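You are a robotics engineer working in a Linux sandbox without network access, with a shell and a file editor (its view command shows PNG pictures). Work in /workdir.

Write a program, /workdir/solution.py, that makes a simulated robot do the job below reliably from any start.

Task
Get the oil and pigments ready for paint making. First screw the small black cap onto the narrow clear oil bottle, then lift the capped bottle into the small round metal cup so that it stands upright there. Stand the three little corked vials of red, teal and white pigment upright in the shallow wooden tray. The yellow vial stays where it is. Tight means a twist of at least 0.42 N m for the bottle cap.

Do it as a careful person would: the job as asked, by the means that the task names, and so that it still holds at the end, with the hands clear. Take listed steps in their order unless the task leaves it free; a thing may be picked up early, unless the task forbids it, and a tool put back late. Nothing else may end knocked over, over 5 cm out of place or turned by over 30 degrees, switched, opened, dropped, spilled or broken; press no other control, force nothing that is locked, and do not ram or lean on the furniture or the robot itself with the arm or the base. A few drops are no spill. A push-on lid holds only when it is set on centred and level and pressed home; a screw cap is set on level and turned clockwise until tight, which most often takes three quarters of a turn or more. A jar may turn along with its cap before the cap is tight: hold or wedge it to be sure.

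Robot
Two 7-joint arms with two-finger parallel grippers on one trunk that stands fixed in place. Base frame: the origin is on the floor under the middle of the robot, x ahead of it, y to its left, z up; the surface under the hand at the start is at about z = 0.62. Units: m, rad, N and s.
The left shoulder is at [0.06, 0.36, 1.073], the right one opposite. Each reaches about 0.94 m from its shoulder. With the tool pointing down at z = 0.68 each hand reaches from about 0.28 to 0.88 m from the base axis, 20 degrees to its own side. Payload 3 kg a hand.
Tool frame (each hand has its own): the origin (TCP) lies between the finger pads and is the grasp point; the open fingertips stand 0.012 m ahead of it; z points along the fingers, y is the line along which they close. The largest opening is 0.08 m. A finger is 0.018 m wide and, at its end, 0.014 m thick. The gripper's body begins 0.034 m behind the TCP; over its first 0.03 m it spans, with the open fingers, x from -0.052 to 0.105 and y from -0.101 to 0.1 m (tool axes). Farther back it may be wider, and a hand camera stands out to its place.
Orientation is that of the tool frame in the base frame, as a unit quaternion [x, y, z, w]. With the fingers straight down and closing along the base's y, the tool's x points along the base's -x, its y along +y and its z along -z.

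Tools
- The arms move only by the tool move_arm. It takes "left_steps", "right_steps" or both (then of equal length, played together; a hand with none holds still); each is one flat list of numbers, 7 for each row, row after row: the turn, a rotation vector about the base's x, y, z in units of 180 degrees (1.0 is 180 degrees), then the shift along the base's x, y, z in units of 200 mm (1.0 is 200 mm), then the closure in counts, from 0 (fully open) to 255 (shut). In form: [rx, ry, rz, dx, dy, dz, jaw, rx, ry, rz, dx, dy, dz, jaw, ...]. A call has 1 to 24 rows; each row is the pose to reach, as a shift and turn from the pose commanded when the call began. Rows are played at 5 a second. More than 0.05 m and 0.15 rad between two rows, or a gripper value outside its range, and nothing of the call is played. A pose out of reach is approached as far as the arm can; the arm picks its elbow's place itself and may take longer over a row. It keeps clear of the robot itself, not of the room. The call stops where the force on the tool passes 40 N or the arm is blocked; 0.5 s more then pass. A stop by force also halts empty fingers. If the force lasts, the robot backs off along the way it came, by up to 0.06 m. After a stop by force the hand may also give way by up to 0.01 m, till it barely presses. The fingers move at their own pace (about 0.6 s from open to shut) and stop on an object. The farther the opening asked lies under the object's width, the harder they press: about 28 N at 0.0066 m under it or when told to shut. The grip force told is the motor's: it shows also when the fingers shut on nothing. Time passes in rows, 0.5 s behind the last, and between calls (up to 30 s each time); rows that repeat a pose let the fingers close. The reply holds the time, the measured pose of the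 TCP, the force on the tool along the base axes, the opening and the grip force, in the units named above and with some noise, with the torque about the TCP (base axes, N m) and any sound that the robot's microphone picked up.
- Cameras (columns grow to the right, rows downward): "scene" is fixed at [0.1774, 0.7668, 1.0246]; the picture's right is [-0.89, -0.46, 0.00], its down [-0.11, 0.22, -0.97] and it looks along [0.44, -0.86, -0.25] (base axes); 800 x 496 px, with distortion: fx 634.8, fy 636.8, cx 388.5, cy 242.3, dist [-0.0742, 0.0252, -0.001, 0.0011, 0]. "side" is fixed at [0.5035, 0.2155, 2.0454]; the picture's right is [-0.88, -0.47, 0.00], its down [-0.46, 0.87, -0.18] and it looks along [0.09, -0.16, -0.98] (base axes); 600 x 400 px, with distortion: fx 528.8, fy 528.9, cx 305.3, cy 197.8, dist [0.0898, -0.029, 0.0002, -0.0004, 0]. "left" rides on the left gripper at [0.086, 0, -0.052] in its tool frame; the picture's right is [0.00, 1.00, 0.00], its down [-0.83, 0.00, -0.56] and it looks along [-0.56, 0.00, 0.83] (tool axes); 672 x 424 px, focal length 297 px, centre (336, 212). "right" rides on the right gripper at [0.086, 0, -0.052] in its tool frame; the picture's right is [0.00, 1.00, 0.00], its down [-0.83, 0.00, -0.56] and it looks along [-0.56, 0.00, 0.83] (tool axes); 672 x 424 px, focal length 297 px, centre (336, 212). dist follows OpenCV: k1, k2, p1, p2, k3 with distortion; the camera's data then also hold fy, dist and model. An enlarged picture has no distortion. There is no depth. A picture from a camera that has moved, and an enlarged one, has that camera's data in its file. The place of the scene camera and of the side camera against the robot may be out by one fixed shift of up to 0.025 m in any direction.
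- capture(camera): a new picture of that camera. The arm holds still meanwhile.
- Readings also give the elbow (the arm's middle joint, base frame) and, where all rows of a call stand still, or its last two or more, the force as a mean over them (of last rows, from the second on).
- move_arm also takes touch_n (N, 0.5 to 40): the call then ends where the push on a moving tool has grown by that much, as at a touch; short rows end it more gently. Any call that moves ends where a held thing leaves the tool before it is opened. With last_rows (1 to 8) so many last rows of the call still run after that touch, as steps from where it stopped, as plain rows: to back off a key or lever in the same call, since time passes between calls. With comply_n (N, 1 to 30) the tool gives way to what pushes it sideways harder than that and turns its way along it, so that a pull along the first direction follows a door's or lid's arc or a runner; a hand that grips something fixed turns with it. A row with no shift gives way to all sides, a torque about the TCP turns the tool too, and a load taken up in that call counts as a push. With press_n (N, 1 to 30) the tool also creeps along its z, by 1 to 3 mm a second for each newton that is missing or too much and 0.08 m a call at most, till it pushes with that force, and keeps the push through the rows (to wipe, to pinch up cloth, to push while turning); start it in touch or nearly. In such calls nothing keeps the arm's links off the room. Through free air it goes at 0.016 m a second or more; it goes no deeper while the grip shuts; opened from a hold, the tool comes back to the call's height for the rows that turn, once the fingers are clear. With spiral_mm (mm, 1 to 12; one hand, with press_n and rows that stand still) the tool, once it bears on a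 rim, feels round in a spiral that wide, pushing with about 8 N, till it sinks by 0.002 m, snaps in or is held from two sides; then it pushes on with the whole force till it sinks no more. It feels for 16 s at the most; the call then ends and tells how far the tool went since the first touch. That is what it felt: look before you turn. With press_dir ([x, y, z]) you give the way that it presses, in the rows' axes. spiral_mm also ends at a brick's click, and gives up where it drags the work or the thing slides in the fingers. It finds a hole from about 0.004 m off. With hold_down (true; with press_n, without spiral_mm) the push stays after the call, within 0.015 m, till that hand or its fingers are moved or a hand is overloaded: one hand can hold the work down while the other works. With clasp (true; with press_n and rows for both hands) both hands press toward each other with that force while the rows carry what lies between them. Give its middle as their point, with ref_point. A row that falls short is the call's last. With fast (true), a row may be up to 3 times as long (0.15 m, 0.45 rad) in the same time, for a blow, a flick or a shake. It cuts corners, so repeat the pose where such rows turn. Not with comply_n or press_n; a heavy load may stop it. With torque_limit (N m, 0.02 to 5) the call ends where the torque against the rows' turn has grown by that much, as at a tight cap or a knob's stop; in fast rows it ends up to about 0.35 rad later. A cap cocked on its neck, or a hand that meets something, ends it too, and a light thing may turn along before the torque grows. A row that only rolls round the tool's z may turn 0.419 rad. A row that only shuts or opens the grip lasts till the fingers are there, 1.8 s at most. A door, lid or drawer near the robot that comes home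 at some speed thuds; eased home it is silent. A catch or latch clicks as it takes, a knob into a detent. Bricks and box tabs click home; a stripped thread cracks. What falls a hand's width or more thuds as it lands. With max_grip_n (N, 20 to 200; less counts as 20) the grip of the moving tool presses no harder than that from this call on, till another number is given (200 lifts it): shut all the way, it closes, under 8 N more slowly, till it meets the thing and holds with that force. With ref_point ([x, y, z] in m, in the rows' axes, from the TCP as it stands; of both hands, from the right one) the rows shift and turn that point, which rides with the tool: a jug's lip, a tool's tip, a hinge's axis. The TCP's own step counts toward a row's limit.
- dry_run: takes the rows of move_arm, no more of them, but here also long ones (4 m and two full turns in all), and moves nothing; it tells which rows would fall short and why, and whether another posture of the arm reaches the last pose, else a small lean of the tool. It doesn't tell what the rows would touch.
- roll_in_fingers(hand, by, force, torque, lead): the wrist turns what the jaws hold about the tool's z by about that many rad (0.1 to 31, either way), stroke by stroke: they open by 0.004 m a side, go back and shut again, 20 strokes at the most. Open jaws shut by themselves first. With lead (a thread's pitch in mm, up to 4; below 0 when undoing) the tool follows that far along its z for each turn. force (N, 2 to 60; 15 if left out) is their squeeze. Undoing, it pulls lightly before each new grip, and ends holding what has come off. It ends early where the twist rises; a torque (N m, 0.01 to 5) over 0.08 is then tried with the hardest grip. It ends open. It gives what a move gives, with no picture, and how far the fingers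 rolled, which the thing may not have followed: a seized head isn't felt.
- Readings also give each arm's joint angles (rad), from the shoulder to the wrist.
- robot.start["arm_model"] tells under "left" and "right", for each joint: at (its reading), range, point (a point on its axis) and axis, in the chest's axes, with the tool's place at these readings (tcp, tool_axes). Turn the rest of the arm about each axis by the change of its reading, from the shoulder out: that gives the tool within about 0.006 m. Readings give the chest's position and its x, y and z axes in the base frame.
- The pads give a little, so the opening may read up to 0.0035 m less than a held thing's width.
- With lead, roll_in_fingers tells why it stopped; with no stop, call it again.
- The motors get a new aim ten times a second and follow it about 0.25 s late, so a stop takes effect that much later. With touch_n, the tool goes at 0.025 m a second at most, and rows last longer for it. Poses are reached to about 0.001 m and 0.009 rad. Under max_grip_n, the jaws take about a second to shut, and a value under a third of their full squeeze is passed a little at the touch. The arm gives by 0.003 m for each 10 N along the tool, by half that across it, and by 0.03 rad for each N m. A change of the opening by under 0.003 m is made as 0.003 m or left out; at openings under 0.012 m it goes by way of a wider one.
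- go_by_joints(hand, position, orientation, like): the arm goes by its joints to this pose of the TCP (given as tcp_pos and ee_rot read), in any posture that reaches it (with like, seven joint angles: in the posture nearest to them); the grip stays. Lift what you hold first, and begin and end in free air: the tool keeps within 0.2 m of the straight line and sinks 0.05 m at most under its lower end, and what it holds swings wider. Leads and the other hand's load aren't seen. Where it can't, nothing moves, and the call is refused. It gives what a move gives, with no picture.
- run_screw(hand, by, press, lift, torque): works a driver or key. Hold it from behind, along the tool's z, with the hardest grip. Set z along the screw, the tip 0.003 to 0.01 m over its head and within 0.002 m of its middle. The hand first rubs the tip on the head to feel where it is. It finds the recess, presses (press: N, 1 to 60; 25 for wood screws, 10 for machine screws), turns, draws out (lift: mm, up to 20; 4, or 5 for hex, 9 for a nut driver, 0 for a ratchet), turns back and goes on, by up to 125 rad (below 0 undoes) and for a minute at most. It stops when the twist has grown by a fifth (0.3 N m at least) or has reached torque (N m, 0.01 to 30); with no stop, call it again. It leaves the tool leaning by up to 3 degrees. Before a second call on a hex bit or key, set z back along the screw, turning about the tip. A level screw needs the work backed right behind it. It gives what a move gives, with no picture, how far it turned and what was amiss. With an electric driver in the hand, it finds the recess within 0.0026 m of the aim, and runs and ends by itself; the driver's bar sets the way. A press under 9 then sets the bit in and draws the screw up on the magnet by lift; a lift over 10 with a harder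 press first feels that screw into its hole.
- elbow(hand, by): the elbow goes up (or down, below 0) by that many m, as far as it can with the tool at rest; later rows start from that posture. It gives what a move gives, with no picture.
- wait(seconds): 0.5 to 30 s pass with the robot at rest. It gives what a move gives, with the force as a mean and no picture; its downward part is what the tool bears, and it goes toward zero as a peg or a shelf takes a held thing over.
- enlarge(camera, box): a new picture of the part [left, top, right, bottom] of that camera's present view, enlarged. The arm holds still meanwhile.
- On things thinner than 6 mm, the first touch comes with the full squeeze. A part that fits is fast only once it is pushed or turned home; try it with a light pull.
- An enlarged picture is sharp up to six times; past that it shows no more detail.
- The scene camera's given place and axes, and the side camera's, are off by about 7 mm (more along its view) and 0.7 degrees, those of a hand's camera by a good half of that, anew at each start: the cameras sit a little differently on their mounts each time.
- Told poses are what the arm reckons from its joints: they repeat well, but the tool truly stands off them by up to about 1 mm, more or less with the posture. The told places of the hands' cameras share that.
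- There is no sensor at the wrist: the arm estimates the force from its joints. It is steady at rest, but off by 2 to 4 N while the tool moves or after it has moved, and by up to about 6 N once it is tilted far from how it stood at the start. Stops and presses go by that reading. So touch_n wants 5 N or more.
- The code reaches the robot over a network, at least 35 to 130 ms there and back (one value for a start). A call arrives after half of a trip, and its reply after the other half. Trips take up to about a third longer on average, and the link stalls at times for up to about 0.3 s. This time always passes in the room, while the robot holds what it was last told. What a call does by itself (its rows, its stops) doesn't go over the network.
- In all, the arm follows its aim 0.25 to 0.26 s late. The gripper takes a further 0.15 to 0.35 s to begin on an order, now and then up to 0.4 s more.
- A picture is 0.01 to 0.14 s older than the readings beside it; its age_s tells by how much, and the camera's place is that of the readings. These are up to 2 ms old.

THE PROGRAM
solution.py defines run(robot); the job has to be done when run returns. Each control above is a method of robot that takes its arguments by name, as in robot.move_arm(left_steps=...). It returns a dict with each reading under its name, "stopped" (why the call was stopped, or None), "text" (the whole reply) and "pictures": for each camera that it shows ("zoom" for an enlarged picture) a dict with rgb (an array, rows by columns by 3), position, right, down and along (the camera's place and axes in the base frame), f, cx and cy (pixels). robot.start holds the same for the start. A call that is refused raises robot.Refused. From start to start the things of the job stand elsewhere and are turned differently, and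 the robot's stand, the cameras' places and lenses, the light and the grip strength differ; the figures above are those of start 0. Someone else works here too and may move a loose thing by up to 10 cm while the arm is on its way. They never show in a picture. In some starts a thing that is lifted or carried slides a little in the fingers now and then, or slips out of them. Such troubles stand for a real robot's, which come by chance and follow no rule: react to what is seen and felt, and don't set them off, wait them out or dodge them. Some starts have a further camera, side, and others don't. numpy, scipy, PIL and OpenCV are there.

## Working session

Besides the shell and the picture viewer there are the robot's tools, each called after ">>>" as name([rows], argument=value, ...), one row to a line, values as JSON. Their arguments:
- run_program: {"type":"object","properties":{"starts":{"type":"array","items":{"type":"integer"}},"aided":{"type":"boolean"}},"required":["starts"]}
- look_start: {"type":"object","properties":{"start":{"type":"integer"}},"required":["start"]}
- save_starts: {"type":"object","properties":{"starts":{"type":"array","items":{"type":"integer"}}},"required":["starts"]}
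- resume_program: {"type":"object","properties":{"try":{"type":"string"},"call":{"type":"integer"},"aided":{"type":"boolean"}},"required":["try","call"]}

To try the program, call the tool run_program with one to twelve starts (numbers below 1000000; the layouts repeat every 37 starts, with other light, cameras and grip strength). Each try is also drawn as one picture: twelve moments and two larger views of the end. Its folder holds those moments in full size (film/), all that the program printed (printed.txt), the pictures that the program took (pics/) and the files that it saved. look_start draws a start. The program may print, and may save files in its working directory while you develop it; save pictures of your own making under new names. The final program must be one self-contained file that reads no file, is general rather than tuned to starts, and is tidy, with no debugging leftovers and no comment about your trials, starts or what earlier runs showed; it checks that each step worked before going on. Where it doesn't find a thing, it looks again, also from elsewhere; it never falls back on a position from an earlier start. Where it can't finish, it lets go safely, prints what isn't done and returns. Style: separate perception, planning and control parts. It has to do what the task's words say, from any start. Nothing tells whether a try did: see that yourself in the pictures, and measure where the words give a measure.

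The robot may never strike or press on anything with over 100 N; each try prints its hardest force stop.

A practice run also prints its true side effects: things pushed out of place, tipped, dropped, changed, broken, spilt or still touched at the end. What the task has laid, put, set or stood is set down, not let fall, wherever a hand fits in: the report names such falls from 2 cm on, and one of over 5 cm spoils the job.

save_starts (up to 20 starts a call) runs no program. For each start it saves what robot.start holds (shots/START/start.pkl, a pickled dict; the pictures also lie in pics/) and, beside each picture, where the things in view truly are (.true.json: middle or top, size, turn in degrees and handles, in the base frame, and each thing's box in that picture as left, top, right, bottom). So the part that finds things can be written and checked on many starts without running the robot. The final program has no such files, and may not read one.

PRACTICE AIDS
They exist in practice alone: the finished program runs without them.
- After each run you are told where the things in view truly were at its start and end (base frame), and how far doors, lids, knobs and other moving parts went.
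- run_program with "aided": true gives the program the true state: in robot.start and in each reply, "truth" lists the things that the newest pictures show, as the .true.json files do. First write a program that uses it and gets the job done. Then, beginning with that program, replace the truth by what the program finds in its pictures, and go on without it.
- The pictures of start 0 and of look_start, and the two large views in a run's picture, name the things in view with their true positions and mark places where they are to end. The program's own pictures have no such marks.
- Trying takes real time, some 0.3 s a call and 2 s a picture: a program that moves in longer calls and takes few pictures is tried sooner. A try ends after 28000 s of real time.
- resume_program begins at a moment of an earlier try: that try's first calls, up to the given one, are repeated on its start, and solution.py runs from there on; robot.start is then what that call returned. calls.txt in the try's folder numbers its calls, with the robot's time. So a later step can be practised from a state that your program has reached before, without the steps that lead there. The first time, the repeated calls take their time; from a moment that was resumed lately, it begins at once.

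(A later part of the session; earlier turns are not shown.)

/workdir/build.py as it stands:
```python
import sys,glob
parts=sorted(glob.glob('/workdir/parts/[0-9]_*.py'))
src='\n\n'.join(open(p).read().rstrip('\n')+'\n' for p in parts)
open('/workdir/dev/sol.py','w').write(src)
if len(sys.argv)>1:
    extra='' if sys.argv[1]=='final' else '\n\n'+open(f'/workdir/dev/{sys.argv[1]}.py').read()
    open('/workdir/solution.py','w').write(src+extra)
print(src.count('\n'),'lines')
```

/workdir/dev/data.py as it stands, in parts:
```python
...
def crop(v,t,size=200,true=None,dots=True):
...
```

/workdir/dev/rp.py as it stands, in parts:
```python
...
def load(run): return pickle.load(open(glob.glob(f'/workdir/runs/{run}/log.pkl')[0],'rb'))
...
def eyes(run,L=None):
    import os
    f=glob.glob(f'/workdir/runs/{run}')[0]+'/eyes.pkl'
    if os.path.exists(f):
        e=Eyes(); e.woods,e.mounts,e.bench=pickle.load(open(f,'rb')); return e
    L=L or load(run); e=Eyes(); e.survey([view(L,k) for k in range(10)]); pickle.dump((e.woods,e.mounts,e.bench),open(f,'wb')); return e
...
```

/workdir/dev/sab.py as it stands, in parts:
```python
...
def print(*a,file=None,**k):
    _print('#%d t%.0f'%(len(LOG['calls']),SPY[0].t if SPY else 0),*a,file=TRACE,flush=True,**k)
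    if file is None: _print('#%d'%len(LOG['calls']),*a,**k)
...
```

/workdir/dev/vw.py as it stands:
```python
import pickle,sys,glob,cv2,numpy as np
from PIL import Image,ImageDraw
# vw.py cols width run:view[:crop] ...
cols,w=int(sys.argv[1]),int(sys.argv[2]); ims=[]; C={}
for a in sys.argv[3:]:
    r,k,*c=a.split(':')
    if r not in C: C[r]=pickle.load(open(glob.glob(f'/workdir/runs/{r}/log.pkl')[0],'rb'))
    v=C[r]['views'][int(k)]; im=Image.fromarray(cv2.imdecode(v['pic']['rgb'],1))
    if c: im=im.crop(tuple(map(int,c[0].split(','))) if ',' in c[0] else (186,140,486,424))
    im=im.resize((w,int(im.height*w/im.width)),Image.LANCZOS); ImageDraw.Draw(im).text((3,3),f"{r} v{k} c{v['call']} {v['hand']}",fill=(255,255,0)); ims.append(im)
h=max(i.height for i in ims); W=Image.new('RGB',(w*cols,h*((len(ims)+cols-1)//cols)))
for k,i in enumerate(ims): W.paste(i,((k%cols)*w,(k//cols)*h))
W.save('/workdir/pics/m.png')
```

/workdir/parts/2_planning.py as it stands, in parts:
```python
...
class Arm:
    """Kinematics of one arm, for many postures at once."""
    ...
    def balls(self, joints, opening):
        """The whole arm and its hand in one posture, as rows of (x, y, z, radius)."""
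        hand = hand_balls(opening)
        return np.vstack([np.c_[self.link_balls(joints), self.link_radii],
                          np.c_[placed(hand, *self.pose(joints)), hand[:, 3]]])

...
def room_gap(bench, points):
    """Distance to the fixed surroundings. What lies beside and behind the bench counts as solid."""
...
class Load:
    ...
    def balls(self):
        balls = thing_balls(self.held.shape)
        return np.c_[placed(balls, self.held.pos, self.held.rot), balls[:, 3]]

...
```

View /workdir/runs/031_start18/film/05_148s.png

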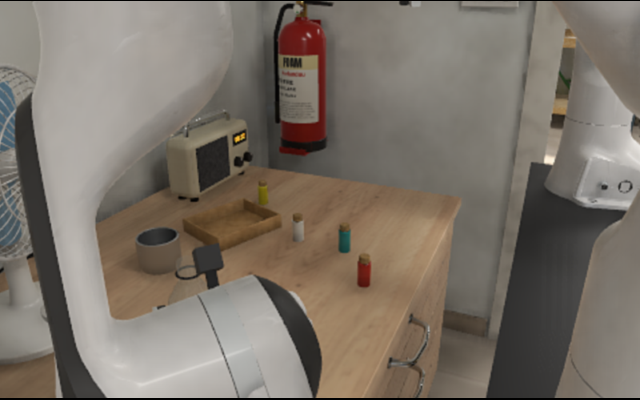

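```bash
cd /workdir; sed -n 420,760p parts/2_planning.py
```

```text
    cost = cost + np.repeat(goal.costs, len(HEADINGS)) + heading_costs
    balls, best = load.balls(), None
    if load.set_tilt is not None:
        cost += risk(space.gap(placed(balls, pos, rot), balls[:, 3]))
    starts = np.array([grasp.postures[0] for grasp in grasps])
    pairs = np.array([grasp.cost for grasp in grasps])[:, None] + cost
    rough = pairs + 0.3 * norm(starts[:, None] - postures[:, 0])
    for tried, index in enumerate(cheapest(rough, 40)):
        if best and (tried >= 6 or rough.flat[index] > best[1].cost + 1):
            break
        g, p = np.unravel_index(index, rough.shape)
        paths, rots, extra = carry_paths(grasps[g], pos[p], rot[p], goal.heights)
        level, lifted = slice(LIFT_STEPS, None), slice(2, None, 2)
        extra = extra + risk(space.gap(placed(balls, paths[:, level], rots[:, level]), balls[:, 3]).min(1))
        keep = cheapest(extra, 24)
        keep = keep[cheapest(extra[keep] + risk(space.hand_gap(paths[keep, 2:], rots[keep, 2:], width).min(1)), 6)]
        if not len(keep):
            continue
        down = paths[keep, -1:] + np.linspace(0, 1, 4)[1:, None] * (pos[p] - paths[keep, -1:])
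        way, _ = space.path_cost(np.tile(starts[g], (len(keep), 1)),
                                 np.concatenate([paths[keep, lifted], down], 1),
                                 np.concatenate([rots[keep, lifted], np.repeat(rots[keep, -1:], 3, 1)], 1), width)
        total = rough.flat[index] + extra[keep] + way
        k = int(np.argmin(total))
        if total[k] < (best[1].cost if best else np.inf):
            best = grasps[g], Route(paths[keep[k]], rots[keep[k]], feet[p], total[k])
    return best


def carry_paths(grasp, pos, rot, heights):
    """Level paths from a grasp to above a place, straight or bowed, turning either way round, and their costs."""
    share = np.linspace(0, 1, 33)
    upright = aligning(grasp.rot @ grasp.load.up)
    lean, spin = turn_between(np.eye(3), upright), turn_between(upright @ grasp.rot, rot)[2]
    foot_under_tool = -(rot @ grasp.load.sole)[2]
    across = np.cross(UP, unit((pos - grasp.pos) * (1, 1, 0)))
    paths, rots, costs, heights = [], [], [], np.maximum(heights, grasp.load.held.shape.carry_height)
    for way in [spin] + [spin - 2 * np.pi * np.sign(spin)] * int(abs(spin) > 1.5):
        turning = yawed(way * share) @ turn(np.outer(share, lean)) @ grasp.rot
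        for height in heights:
            z = BENCH_Z + height + foot_under_tool
            start, end = np.r_[grasp.pos[:2], z], np.r_[pos[:2], z]
            lift = grasp.pos + np.outer(np.arange(LIFT_STEPS) / LIFT_STEPS, start - grasp.pos)
            for bow in (0.0, 0.04, -0.04, 0.08, -0.08, 0.14, -0.14):
                level = start + np.outer(share, end - start) + np.outer(bow * np.sin(np.pi * share), across)
                paths.append(np.vstack([lift, level]))
                rots.append(np.concatenate([np.tile(grasp.rot, (LIFT_STEPS, 1, 1)), turning]))
                costs.append(15 * (height - heights[0]) + 4 * abs(bow) + 0.05 * abs(way))
    return np.array(paths), np.array(rots), np.array(costs)


def lowered(space, grasp, route):
    """The route with its first stretch just over the bench, as far as there is room, so that a slip does no harm."""
    space, load, level = space.without(grasp.load.held.name), grasp.load, slice(LIFT_STEPS, None)
    balls, left = load.balls(), norm((route.pos - route.pos[-1])[level, :2])
    spare = (route.pos[-1] + route.rot[-1] @ load.sole)[2] - BENCH_Z - load.held.shape.carry_height
    paths = np.array([route.pos[level] - np.outer(spare * ramp(left, climb, climb + 0.05), UP)
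                      for climb in (0.08, 0.12, 0.16, 0.22, 0.3, 9.0)])
    rots = np.broadcast_to(route.rot[level], paths.shape + (3,))
    costs = space.path_cost(np.tile(grasp.postures[0], (len(paths), 1)), paths, rots, load.width)[0]
    costs = costs + risk(space.gap(placed(balls, paths, rots), balls[:, 3]).min(1) - 0.005)
    return replace(route, pos=paths[np.argmin(costs + np.linspace(0, 0.5, len(paths)))] if np.isfinite(costs.min())
                   else paths[-1], rot=route.rot[level])


def stretches(space, load, pos, rot):
    """The poses in stretches, which are short from where the load would strike something if it slid down."""
    balls = load.balls()
    tight = np.maximum.accumulate(space.gap(placed(balls, pos - LONGEST_SLIDE * UP, rot), balls[:, 3]) < 0)
    way = np.r_[0, np.cumsum(norm(np.diff(pos, axis=0)) * tight[1:])]
    cuts = np.flatnonzero(np.diff(np.ceil(way / SHORT_STRETCH))) + 1
    return zip(np.split(pos, cuts), np.split(rot, cuts))


def plan_transfer(spaces, thing, goal, grips=None):
    """The cheapest grasp and route, by either hand, that set a thing on the goal; or None."""
    best = None
    for grip, space in product(grips or grips_for(thing.shape), spaces):
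        if best and best[1].cost < grip.price + 1.5 and space is spaces[0]:
            break
        grasps = plan_grasps(space, thing, grip)
        for alike in [[grasp] for grasp in grasps] if thing.lying else [grasps]:
            plan = alike and plan_route(space, alike, goal)
            if plan and (not best or plan[1].cost < best[1].cost) and plan_transit(space, plan[0].postures[-1]):
                best = plan
    return best


def free_spots(bench, things, thing, near, count):
    """Spots on the bare bench with room around them for that thing, the nearest to near first."""
    margin = thing.shape.radius + 0.04
    grid = np.meshgrid(*(np.arange(low + margin, high - margin, 0.03) for low, high in zip(bench.low, bench.high)))
    feet = np.stack([*grid, np.full_like(grid[0], BENCH_Z)], -1).reshape(-1, 3)
    low = feet + 0.01 * UP
    gaps = [room_gap(bench, low)] + [thing_gap(other, low) for other in things if other.name != thing.name]
    gaps += [norm(feet - other.pos) - other.shape.radius for other in things if other.shape is TRAY]
    feet = feet[np.min(gaps, axis=0) > thing.shape.radius + 0.03]
    return feet[np.argsort(norm(feet[:, :2] - near[:2]))[:count]]


def bench_goal(feet, near, heights=BENCH_HEIGHTS):
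    return Goal(feet, 8 * norm(feet[:, :2] - near[:2]), heights)


def cup_goal(spaces, cup):
    """The middle of the cup's floor, or a little nearer to either shoulder."""
    nearer = [0.002 * unit((space.arm.points[0] - cup.pos) * (1, 1, 0)) for space in spaces]
    return Goal(cup.pos + CUP_FLOOR * UP + np.array([np.zeros(3)] + nearer), np.array([0.0, 3.0, 3.0]), (0.08, 0.1))


def tray_goal(spaces, tray, waiting):
    """Places in the tray for one of the waiting vials, priced so that the others still find room."""
    spaces = [space.without(*(vial.name for vial in waiting)) for space in spaces]
    later = len(waiting) - 1
    half = TRAY_HALF - TRAY_WALL - VIAL.radius - 0.005
    grid = np.meshgrid(np.linspace(-half[0], half[0], 9), np.linspace(-half[1], half[1], 7))
    feet = tray.pos + np.stack([*grid, np.full_like(grid[0], TRAY_FLOOR)], -1).reshape(-1, 3) @ tray.rot.T
    for other in spaces[0].things:
        if other.shape is VIAL:
            feet = feet[thing_gap(other, feet + 0.02 * UP) > VIAL.radius + 0.006]
    near_wall = 1.5 * np.clip(1 - (half - np.abs(tray.local(feet)[:, :2])).min(1) / 0.015, 0, None)

    opening = VIAL.grip_width + RELEASE_PLAY
    balls, spot = hand_balls(opening), np.repeat(np.arange(len(feet)), len(HEADINGS))
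    prices, spots, blocking = [], [], []
    for space in spaces:
        for grip in grips_for(VIAL):
            pos, rot = grip.poses(feet[spot] + VIAL.grip_height * UP, np.tile(HEADINGS, len(feet)))
            cost = space.stand_cost(pos, rot, opening, RISE[-1:])[0] + grip.price + near_wall[spot]
            keep = cheapest(cost, 200)
            local = placed(balls, pos[keep], rot[keep])[:, None] - feet[:, None, :]
            gap = (cylinder_gap(local, VIAL.radius, 0.0, VIAL.height) - balls[:, 3]).min(-1)
            apart = norm(feet[spot[keep], None] - feet) - 2 * VIAL.radius - 0.006
            prices.append(cost[keep])
            spots.append(spot[keep])
            blocking.append(risk(np.minimum(gap, apart)))
            if len(keep) == 200:
                break
    prices, spots, blocking = map(np.concatenate, (prices, spots, blocking))

    def by_spot(costs):
        least = np.full(len(feet), np.inf)
        np.minimum.at(least, spots, costs)
        return least

    def cost_to_come(costs, count):
        if count < 2:
            return costs.min(initial=np.inf) if count else 0.0
        return (by_spot(costs) + (costs[:, None] + blocking).min(0, initial=np.inf)).min()

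    to_come = np.minimum([cost_to_come(prices + blocking[:, k], later) for k in range(len(feet))], 50)
    keep = cheapest(by_spot(prices) + to_come, 10)
    return Goal(feet[keep], near_wall[keep] + to_come[keep] - to_come[keep].min(initial=50), (0.054, 0.08, 0.2))


def plan_detour(spaces, thing, feet, grips, goal, onward_grips=None):
    """A transfer to one of the first spots from which the goal can be reached with a new grasp; or None."""
    def options():
        for foot in feet:
            plan = plan_transfer(spaces, thing, bench_goal(foot[None], foot), grips)
            if plan:
                load, rot = plan[0].load, plan[1].rot[-1]
                onward = plan_transfer(spaces, load.held.carried_to(foot - rot @ load.sole, rot), goal, onward_grips)
                if onward:
                    yield plan[1].cost + onward[1].cost, plan

    return best_of(options(), 4 if thing.upright else 1)


def plan_staging(spaces, thing, goal):
    """A low transfer to a handier spot on the way to the goal; or None."""
    feet = free_spots(spaces[0].bench, spaces[0].things, thing, thing.pos, 1000)
    handy = np.array([0.65, np.clip(goal.feet[0, 1], -0.15, 0.15), BENCH_Z])
    feet = feet[norm(feet - thing.pos) > 0.04]
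    feet = feet[np.argsort(norm(feet - handy) + 1.2 * np.maximum(norm(feet - thing.pos), 0.08))]
    return plan_detour(spaces, thing, feet[:60:3], grips_for(thing.shape, fingertips=True), goal)


def plan_clearing(spaces, fallen, centre):
    """A transfer that takes one of the pigment vials away from beside a fallen thing; or None."""
    bench, things = spaces[0].bench, spaces[0].things
    for vial in sorted(things, key=lambda thing: norm(thing.pos - fallen.middle)):
        if vial.name in VIALS and vial.upright and norm(vial.pos - fallen.middle) < 0.13:
            feet = free_spots(bench, things, vial, centre, 200)
            goal = bench_goal(feet[norm(feet - fallen.middle) > 0.18][:50:5], centre)
            plan = plan_transfer(spaces, vial, goal, grips_for(VIAL, fingertips=True))
            if plan:
                return plan
    return None


def plan_righting(spaces, thing):
    """A transfer that turns a fallen thing toward upright, or else makes room for that; or None."""
    centre = np.array([0.58, np.clip(thing.pos[1], -0.15, 0.15), BENCH_Z])
    near, handy = (free_spots(spaces[0].bench, spaces[0].things, thing, spot, 60)[::6] for spot in (thing.pos, centre))
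    goal, grips = bench_goal(np.vstack([near, handy]), centre), righting_grips(thing.shape)
    snug = [replace(space, snug=True) for space in spaces]
    return (plan_transfer(spaces, thing, goal, grips)
            or plan_detour(spaces, thing, handy, shifting_grips(thing), goal, grips)
            or plan_detour(snug, thing, handy, shifting_grips(thing), goal, grips)
            or plan_clearing(spaces, thing, centre))


def plan_delivery(spaces, things, goal):
    """The next transfer that gets one of the things to the goal, or else nearer to it: (grasp, route), or None."""
    if not len(goal.feet):
        return None
    things = sorted(things, key=lambda thing: norm(thing.pos - goal.feet[0]))
    for planner in (plan_transfer, plan_staging):
        for thing in things:
            plan = planner(spaces, thing, goal)
            if plan:
                return plan
    return None


def plan_holds(space, bottle, count):
    """The ways to hold the standing bottle from the side, under its shoulder, best first."""
    headings = SIDE[space.arm.hand] * -np.radians(np.arange(20.0, 120.0, 10.0)) + np.pi
    rot = tool_rotation(headings, np.full(len(headings), HOLD_TILT))
    ahead = unit(rot[..., 2] * (1, 1, 0))
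    pos = bottle.pos + HOLD_HEIGHT * UP - HOLD_SHORT * ahead
    way_out = np.stack([-HOLD_STANDOFF * back * ahead + up * UP for back, up in ((0.5, 0), (1, 0), (1, HOLD_RISE / 2), (1, HOLD_RISE))], 1)
    holds = []
    for twist in (0.0, 1.8, -1.8):
        cost, postures = space.without("bottle").stand_cost(pos, rot, WIDEST, way_out, twist)
        cost = cost + space.repeat_cost(pos, rot)
        holds += [Grasp(space.arm.hand, pos[k], rot[k], postures[k], cost[k],
                        Load(bottle.seen_from(pos[k], rot[k]), 2 * bottle.shape.radius)) for k in cheapest(cost, count)]
    return sorted(holds, key=lambda hold: hold.cost)[:count]


def neck_goal(bottle):
    return Goal((bottle.pos + NECK_TOP * UP)[None], np.zeros(1), (NECK_TOP + 0.03,))


def stroke_costs(space, pos, rot, joints):
    """For poses on the cap: the cost of turning clockwise by one stroke from each."""
    rots = yawed(np.linspace(0, -STROKE, 7)) @ rot[:, None]
    return space.path_cost(joints, np.repeat(pos[:, None], 7, 1), rots, CAP.grip_width + 0.01)[0]


def plan_cap_route(space, grasps, bottle):
    """The way to bring the cap onto the neck in a heading from which it can be screwed on."""
    goal = neck_goal(bottle)
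    pos, rot, _ = place_poses(grasps[0].load, grasps[0].rot, goal.feet)
    pos = pos - 0.012 * UP
    joints, reached = space.arm.natural(pos, rot)
    headings = np.where(reached, stroke_costs(space.without("bottle", "cap"), pos, rot, joints), np.inf)
    return plan_route(space.without("bottle"), grasps, goal, headings)


def plan_capping(spaces, bottle, cap):
    """The cheapest hold on the bottle beside which the other hand can fetch the cap and screw it on; or None."""
    best = None
    things = [thing for thing in spaces[0].things if thing.name != "bottle"] + [bottle]
    for holder, turner in (spaces, spaces[::-1]):
        for hold in plan_holds(replace(holder, things=things), bottle, 4):
            if best and hold.cost > best.cost - 1:
                break
            beside = replace(turner, things=things, other_arm=holder.arm.balls(hold.postures[0], hold.load.width))
            grasps = plan_grasps(beside, cap, Grip(0))
            plan = grasps and plan_cap_route(beside, grasps, bottle)
            if (plan and (not best or hold.cost + plan[1].cost < best.cost)
                    and plan_transit(replace(holder, things=things), hold.postures[-1])
                    and plan_transit(beside, plan[0].postures[-1])):
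                best = Capping(hold, plan[0], hold.cost + plan[1].cost)
    return best


def plan_work_spot(spaces, bottle, cap):
    """A low carry of the open bottle to the nearest spot where it can be held and capped; or None."""
    def options():
        for foot in free_spots(spaces[0].bench, spaces[0].things, bottle, bottle.pos, 250):
            capping = norm(foot - bottle.pos) > 0.02 and plan_capping(spaces, replace(bottle, pos=foot), cap)
            plan = capping and plan_transfer(spaces, bottle, bench_goal(foot[None], bottle.pos, OPEN_BOTTLE_HEIGHTS))
            if plan:
                yield capping.cost + plan[1].cost, plan

    return best_of(options(), 4)


def plan_transit(space, end, opening=WIDEST):
    """Postures that lead the empty arm to the posture end through free air; or None."""
    arm, start, rest = space.arm, space.joints, space.arm.rest
    nodes = [start, end, rest]
    for joints in (start, end):
        pos, rot = arm.pose(joints)
        back = unit((arm.points[0] - pos) * (1, 1, 0))
        offsets = np.array([UP * up + back * away for up, away in ((0.07, 0), (0.15, 0), (0.25, 0.05), (0.05, 0.1),
                                                                    (0.15, 0.15), (0.3, 0.2))])
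        path = pos + offsets[:, None] * np.linspace(0.2, 1, 5)[:, None]
        postures, reached = arm.follow(np.tile(joints, (len(path), 1)), path, np.broadcast_to(rot, path.shape + (3,)))
        nodes += list(postures[reached, -1])
    nodes += [(node + rest) / 2 for node in nodes[3:]]
    gaps = space.arm_gap(np.array(nodes[:2]), opening)

    def leg_cost(a, b):
        joints = np.linspace(nodes[a], nodes[b], 3 + int(np.abs(nodes[a] - nodes[b]).max() / 0.03))
        pos = arm.pose(joints)[0]
        gap = space.arm_gap(joints, opening)
        wanted = np.minimum(0.03, np.minimum(gaps[0] + 0.2 * norm(pos - origin), gaps[1] + 0.2 * norm(pos - target))) - 0.006
        if (gap < np.minimum(wanted, 0.005)).any():
            return np.inf
        low = np.clip(1 - (pos[1:, 2] - BENCH_Z) / 0.24, 0, None) @ norm(np.diff(pos[:, :2], axis=0))
        return 0.3 + norm(nodes[a] - nodes[b]) + 30 * low + 400 * (wanted - gap).max(initial=0)

    origin, target = arm.pose(start)[0], arm.pose(end)[0]
    queue, settled = [(0.0, 0.0, True, [0])], set()
    while queue:
        _, spent, checked, way = heapq.heappop(queue)
        here = way[-1]
        if here in settled:
            continue
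        if not checked:
            spent += leg_cost(way[-2], here)
            if np.isfinite(spent):
                heapq.heappush(queue, (spent + norm(nodes[here] - end), spent, True, way))
        elif here == 1:
            return [nodes[k] for k in way[1:]]
        else:
            settled.add(here)
            for k in set(range(len(nodes))) - settled:
                guess = spent + 0.3 + norm(nodes[k] - nodes[here]) + norm(nodes[k] - end)
                heapq.heappush(queue, (guess, spent, False, way + [k]))
    return None


def viewpoint(hand, x, y, z, heading, tilt):
    """A pose to look from, given for the left hand in metres and degrees, and mirrored for the right."""
    return np.array([x, y * SIDE[hand], z]), tool_rotation(np.radians(heading) * SIDE[hand], np.radians(tilt))


def plan_viewpoints():
    """Poses from which the hands' cameras see the bench from many sides: (hand, position, rotation)."""
    places = ((0.55, 0.12, 1.05, -40, -10), (0.68, 0.02, 1.06, 0, -10), (0.45, 0.30, 1.0, 0, -25),
              (0.55, 0.08, 1.03, 70, -10), (0.62, 0.25, 1.1, -100, -10), (0.62, 0.1, 0.95, -20, 0))
    return [(hand, *viewpoint(hand, *place)) for hand in HANDS for place in places]
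```

```bash
cd /workdir; export OMP_NUM_THREADS=1 OPENBLAS_NUM_THREADS=1; ls shots/18/pics; python3 build.py; python3 - <<'E'
import sys; sys.path[:0]=['dev']
from rp import *
L=load('031_start18'); e=eyes('031_start18',L); print(e.bench)
arm=Arm(L['start'],'left')
for k in (73,85,97):
    q=np.array(L['calls'][k-1][2]['left_joint angles']); b=arm.balls(q,0.08)
    print(np.c_[b[:16],room_gap(e.bench,b[:16,:3])-b[:16,3]])
    break
print(L['start'].get('pictures',{}).keys())
E
python3 dev/vw.py 3 560 031_start18:0 031_start18:2 031_start18:3 031_start18:4 031_start18:5 031_start18:20
```

```text
000_left.json
000_left.png
000_left.true.json
000_right.json
000_right.png
000_right.true.json
000_scene.json
000_scene.png
000_scene.true.json
000_side.json
000_side.png
000_side.true.json
2104 lines
Bench(low=array([ 0.31 , -0.525]), high=array([1.02 , 0.465]), fan=array([0.83 , 0.265]), clutter=((array([ 0.875, -0.5  ]), array([ 1.03 , -0.225])), (array([0.895, 0.305]), array([1.03 , 0.475]))))
[[0.135 0.376 1.153 0.075 0.177]
 [0.21  0.391 1.232 0.075 0.189]
 [0.343 0.367 1.244 0.075 0.213]
 [0.323 0.465 1.243 0.075 0.115]
 [0.409 0.432 1.214 0.07  0.153]
 [0.396 0.429 1.145 0.07  0.147]
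 [0.383 0.426 1.076 0.068 0.093]
 [0.343 0.389 1.025 0.063 0.092]
 [0.308 0.356 0.982 0.048 0.124]
 [0.294 0.35  0.924 0.05  0.125]
 [0.288 0.355 0.863 0.064 0.08 ]
 [0.339 0.416 0.851 0.062 0.047]
 [0.3   0.43  0.765 0.061 0.034]
 [0.339 0.398 0.763 0.059 0.068]
 [0.381 0.362 0.761 0.054 0.109]
 [0.354 0.307 0.761 0.034 0.121]]
dict_keys([])
```

View /workdir/pics/m.png

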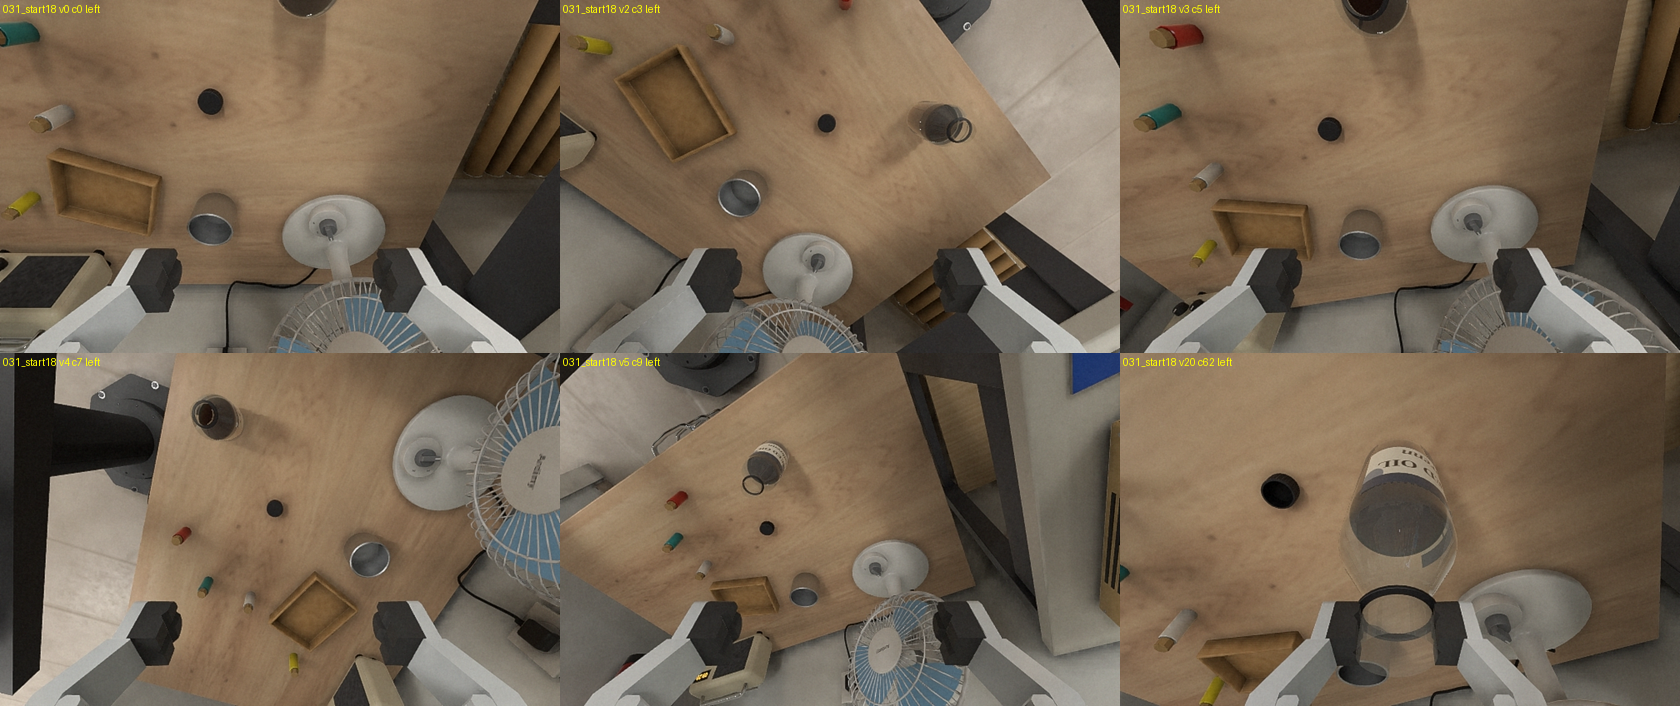

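```bash
cd /workdir; export OMP_NUM_THREADS=1 OPENBLAS_NUM_THREADS=1; python3 - <<'E'
import sys,json; sys.path[:0]=['dev']
from rp import *
from PIL import Image,ImageDraw
L=load('031_start18'); arm=Arm(L['start'],'left')
q=np.array(L['calls'][72][2]['left_joint angles']); b=arm.balls(q,0.08)
ims=[]
for cam in ('side','scene'):
    j=json.load(open(f'shots/18/pics/000_{cam}.json')); print(j)
    im=Image.open(f'shots/18/pics/000_{cam}.png').convert('RGB'); s=2 if cam=='side' else 1.5
    im=im.resize((int(im.width*s),int(im.height*s)),Image.LANCZOS); d=ImageDraw.Draw(im)
    R=np.array([j['right'],j['down'],j['along']]); 
    for x in b[:16]:
        c=R@(x[:3]-j['position']); 
        if c[2]<0.05: continue
        u,v=(j['cx']+j['f']*c[0]/c[2])*s,(j['cy']+j['f']*c[1]/c[2])*s; r=j['f']*x[3]/c[2]*s
        d.ellipse((u-r,v-r,u+r,v+r),outline=(255,0,0) if x[2]<0.9 else (0,255,0))
    ims.append(im)
W=Image.new('RGB',(1200,ims[0].height+ims[1].height)); W.paste(ims[0],(0,0)); W.paste(ims[1],(0,ims[0].height)); W.save('pics/m.png')
E
```

```text
{'position': [0.6012, -0.1449, 1.6698], 'right': [0.9199, 0.3921, 0.0], 'down': [0.3779, -0.8864, -0.2674], 'along': [-0.1049, 0.246, -0.9636], 'f': 445.1, 'cx': 305.3, 'cy': 197.8, 'fy': 445.2, 'dist': [0.0898, -0.029, 0.0002, -0.0004, 0], 'model': 'radial', 'age_s': 0.115}
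{'position': [0.1556, 0.6774, 1.1209], 'right': [-0.9074, -0.4203, 0.0], 'down': [-0.1581, 0.3414, -0.9265], 'along': [0.3894, -0.8407, -0.3763], 'f': 634.8, 'cx': 388.5, 'cy': 242.3, 'fy': 636.8, 'dist': [-0.0742, 0.0252, -0.001, 0.0011, 0], 'model': 'radial', 'age_s': 0.126}
```

View /workdir/pics/m.png

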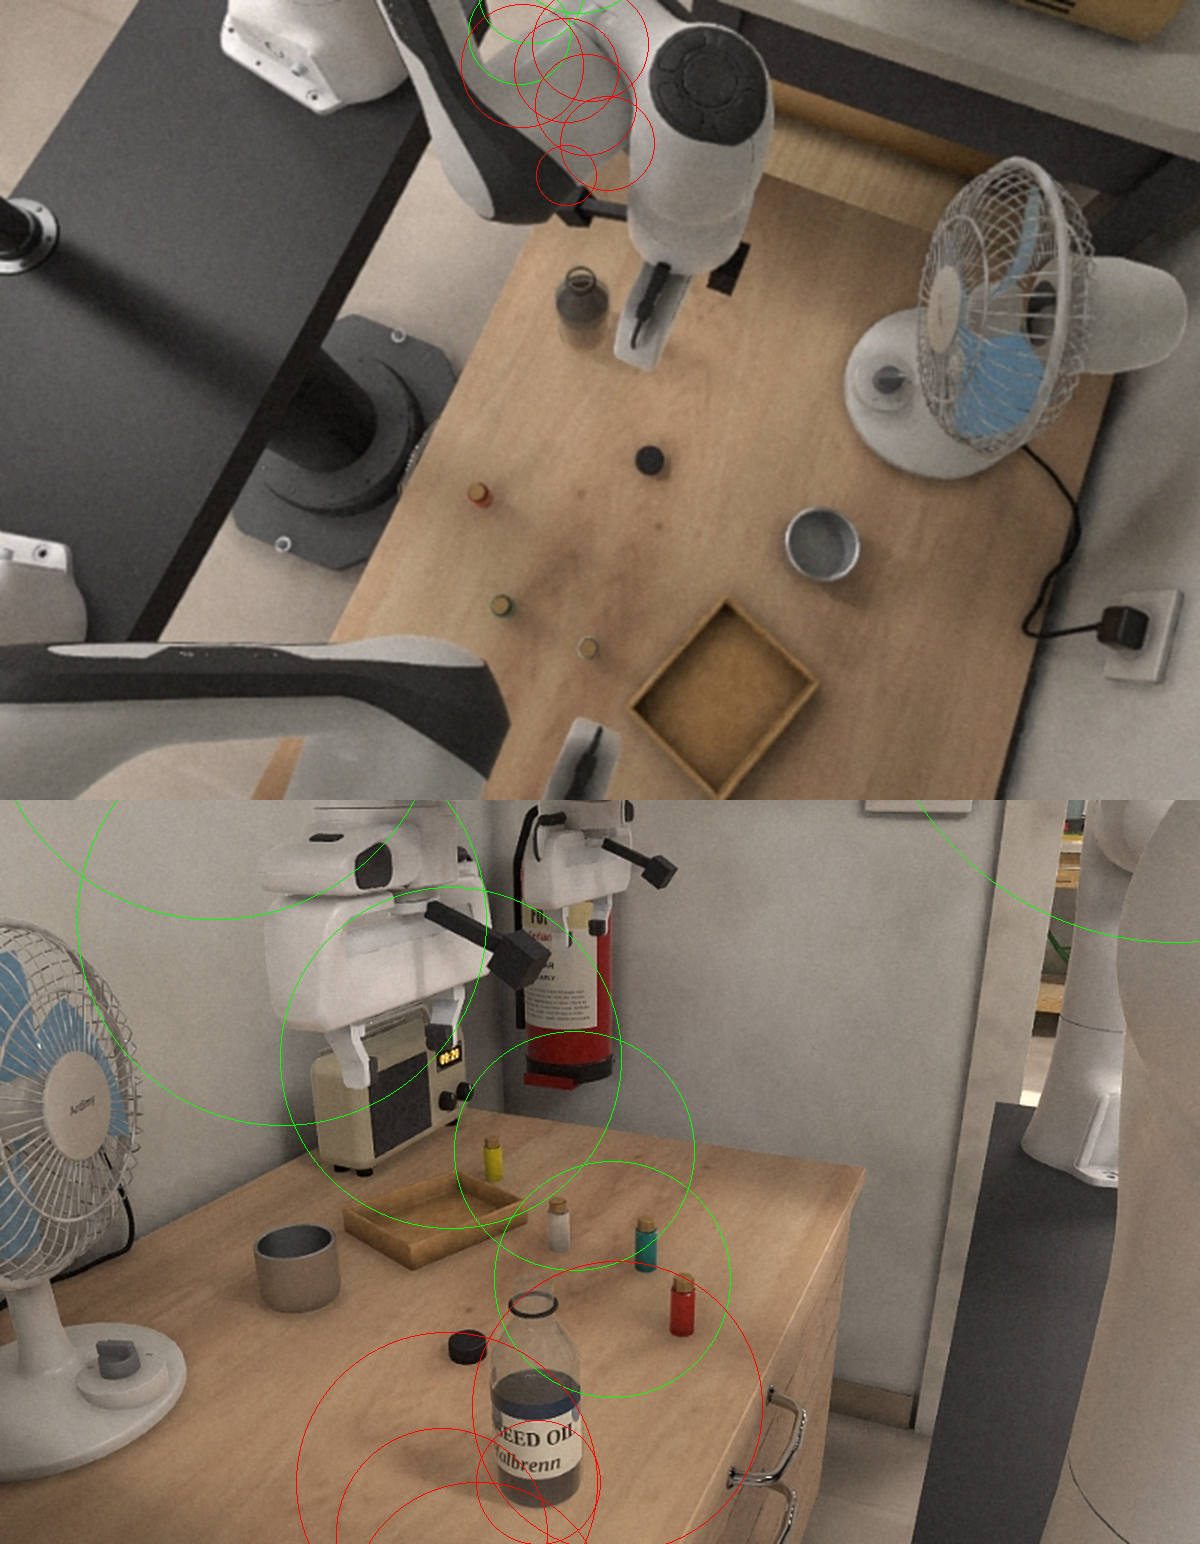

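```bash
cd /workdir; export OMP_NUM_THREADS=1 OPENBLAS_NUM_THREADS=1; python3 - <<'E'
import sys,json,glob,os; sys.path[:0]=['dev']
import numpy as np
from PIL import Image,ImageDraw
c=[]
for f in glob.glob('shots/*/pics/000_side.json'):
    j=json.load(open(f)); R=np.array([j['right'],j['down'],j['along']]); p=R@(np.array([0.3,0.6,0.9])-j['position'])
    u,v=j['cx']+j['f']*p[0]/p[2],j['cy']+j['f']*p[1]/p[2]
    c.append((min(u,600-u,v,400-v),f))
c.sort(reverse=True); print(c[:8])
W=Image.new('RGB',(1800,800))
for k,(_,f) in enumerate(c[:6]):
    im=Image.open(f.replace('.json','.png')).convert('RGB'); ImageDraw.Draw(im).text((3,3),f,fill=(255,255,0)); W.paste(im,((k%3)*600,(k//3)*400))
W.save('pics/m.png')
E
```

```text
[(np.float64(125.50461554736975), 'shots/75/pics/000_side.json'), (np.float64(100.68825657915596), 'shots/1/pics/000_side.json'), (np.float64(86.16924965121046), 'shots/61/pics/000_side.json'), (np.float64(64.26237210479138), 'shots/24/pics/000_side.json'), (np.float64(62.1770677151037), 'shots/80/pics/000_side.json'), (np.float64(51.89778480216603), 'shots/31/pics/000_side.json'), (np.float64(39.67460346432938), 'shots/45/pics/000_side.json'), (np.float64(25.55151655450112), 'shots/82/pics/000_side.json')]
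```

View /workdir/pics/m.png

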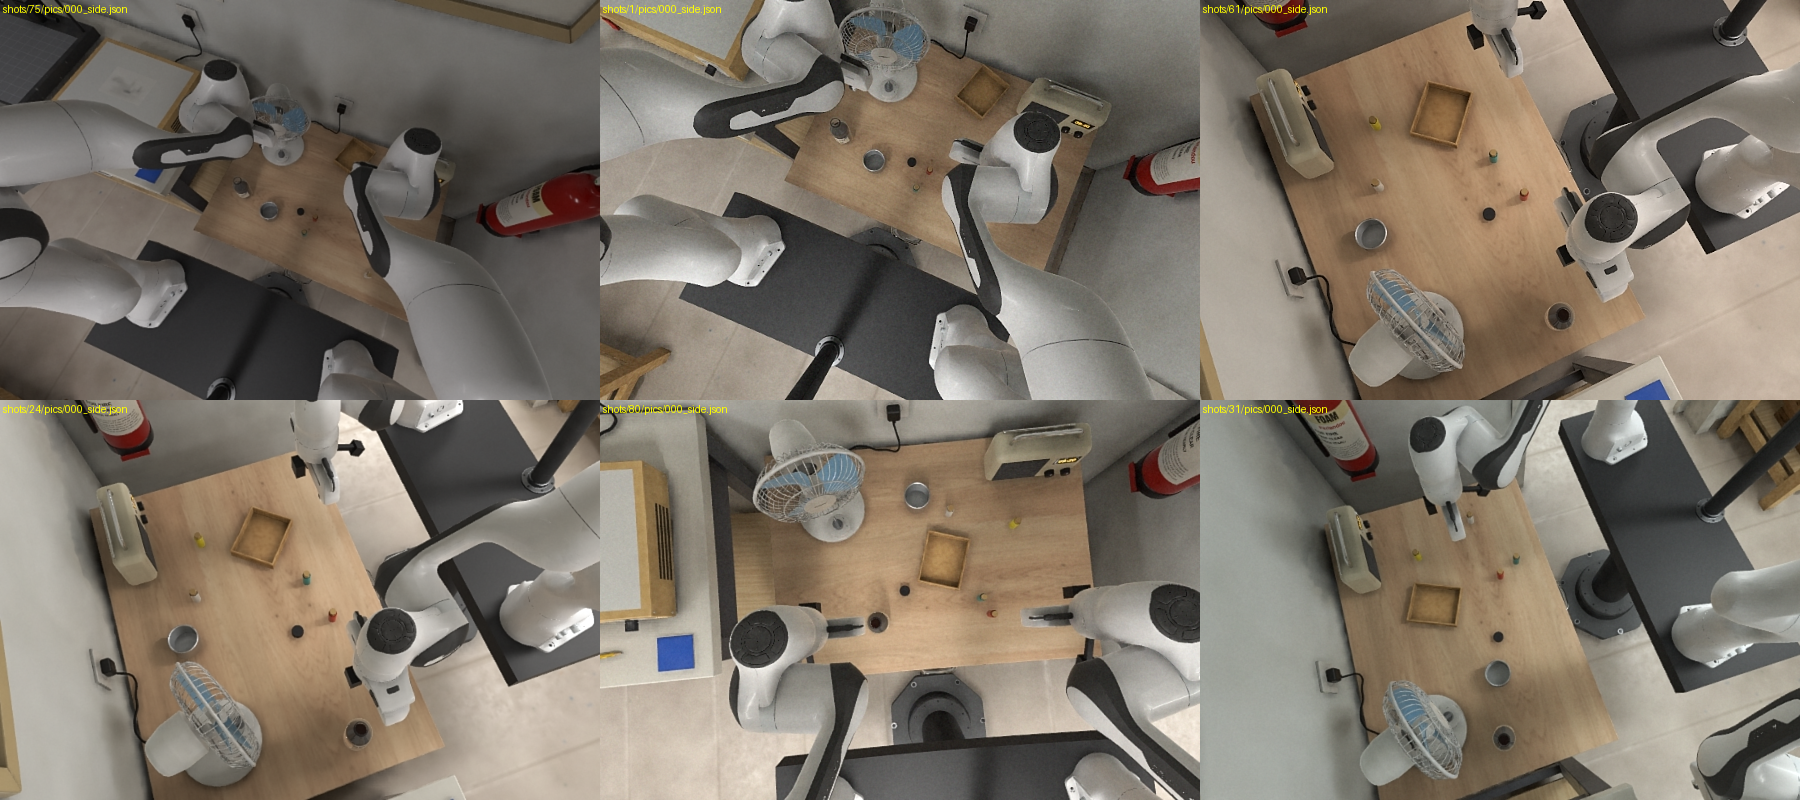

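```bash
cd /workdir; export OMP_NUM_THREADS=1 OPENBLAS_NUM_THREADS=1; python3 - <<'E'
import sys,json; sys.path[:0]=['dev']
from rp import *
from PIL import Image,ImageDraw
L=load('031_start18')
v=L['views'][5]; pic=v['pic']; print({k:pic[k] for k in pic if k!='rgb'})
a=Image.fromarray(cv2.imdecode(pic['rgb'],1)).resize((1344,848),Image.LANCZOS)
b=Image.open('shots/18/pics/000_side.png').convert('RGB').crop((300,0,600,150)).resize((1200,600),Image.LANCZOS)
W=Image.new('RGB',(1344,1448)); W.paste(a,(0,0)); W.paste(b,(0,848)); W.save('pics/m.png')
E
```

```text
{'position': array([0.344, 0.38 , 1.132]), 'right': array([ 0.482,  0.876, -0.   ]), 'down': array([ 0.724, -0.399,  0.563]), 'along': array([ 0.493, -0.272, -0.827]), 'f': 297.0, 'cx': 336.0, 'cy': 212.0, 'age_s': 0.111}
```

View /workdir/pics/m.png

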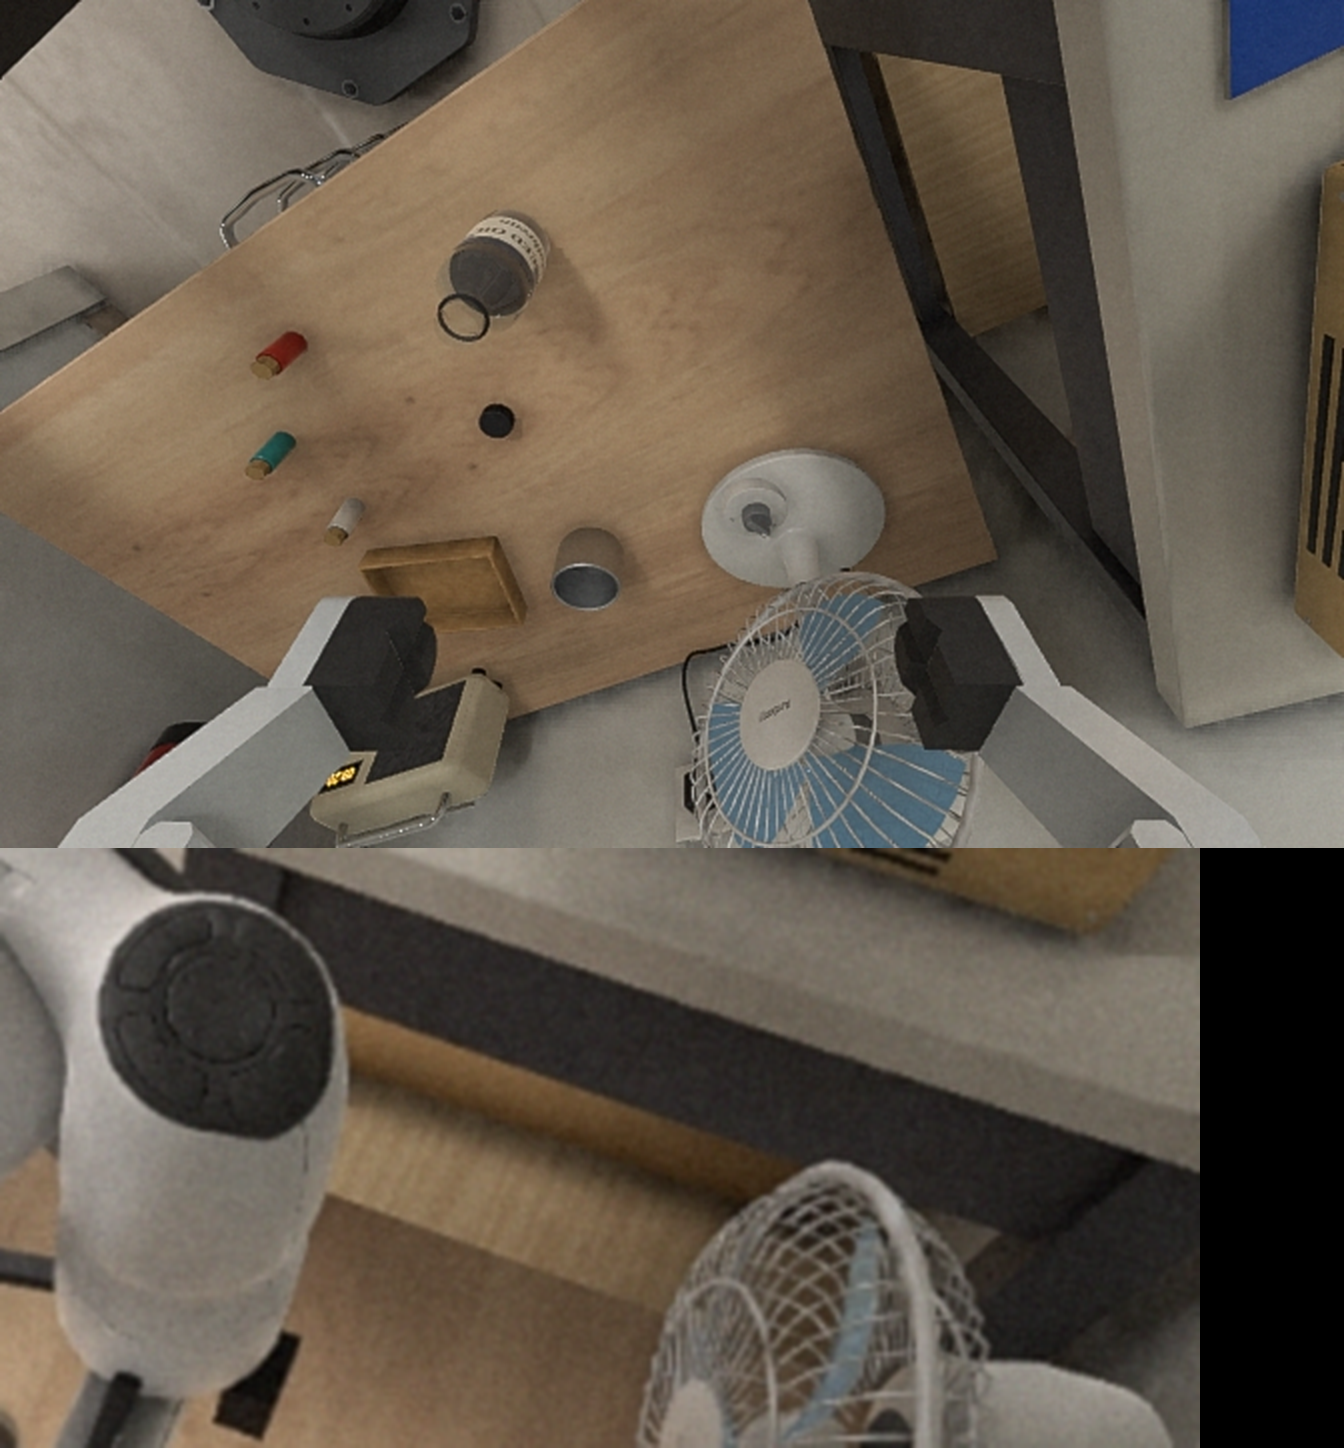

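```bash
cd /workdir; export OMP_NUM_THREADS=1 OPENBLAS_NUM_THREADS=1; python3 - <<'E'
import sys,json; sys.path[:0]=['dev']
from rp import *
L=load('031_start18')
p=L['views'][5]['pic']; j=json.load(open('shots/18/pics/000_side.json'))
def ray(c,u,v,k1=0):
    x,y=(u-c['cx'])/c['f'],(v-c['cy'])/c['f']; r2=x*x+y*y; x,y=x/(1+k1*r2),y/(1+k1*r2)
    return np.array(c['position']),np.array(c['along'])+x*np.array(c['right'])+y*np.array(c['down'])
def tri(a,b):
    (p1,d1),(p2,d2)=a,b
    t=np.linalg.lstsq(np.c_[d1[1:],-d2[1:]],(p2-p1)[1:],rcond=None)[0]; return p1+t[0]*d1,p2+t[1]*d2
# top edge and lower edge of the table top
print('upper',tri(ray(p,1130/2,300/2),ray(j,300+800/4,(985-848)/4,0.08)))
print('lower',tri(ray(p,1100/2,300/2),ray(j,300+800/4,(1050-848)/4,0.08)))
for u,v in ((997,557),(810,0),(920,315)):
    o,d=ray(p,u/2,v/2); print('bench edge',o+d*(0.62-o[2])/d[2])
for z in (0.85,0.88,0.9,0.92):
    o,d=ray(p,1187/2,727/2); print('far corner',o+d*(z-o[2])/d[2])
E
```

```text
upper (array([0.511, 0.494, 0.911]), array([0.734, 0.494, 0.911]))
lower (array([0.556, 0.516, 0.842]), array([0.758, 0.516, 0.842]))
bench edge [1.015 0.466 0.62 ]
bench edge [0.381 0.47  0.62 ]
bench edge [0.653 0.472 0.62 ]
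far corner [1.013 0.528 0.85 ]
far corner [0.941 0.513 0.88 ]
far corner [0.894 0.502 0.9  ]
far corner [0.847 0.492 0.92 ]
```

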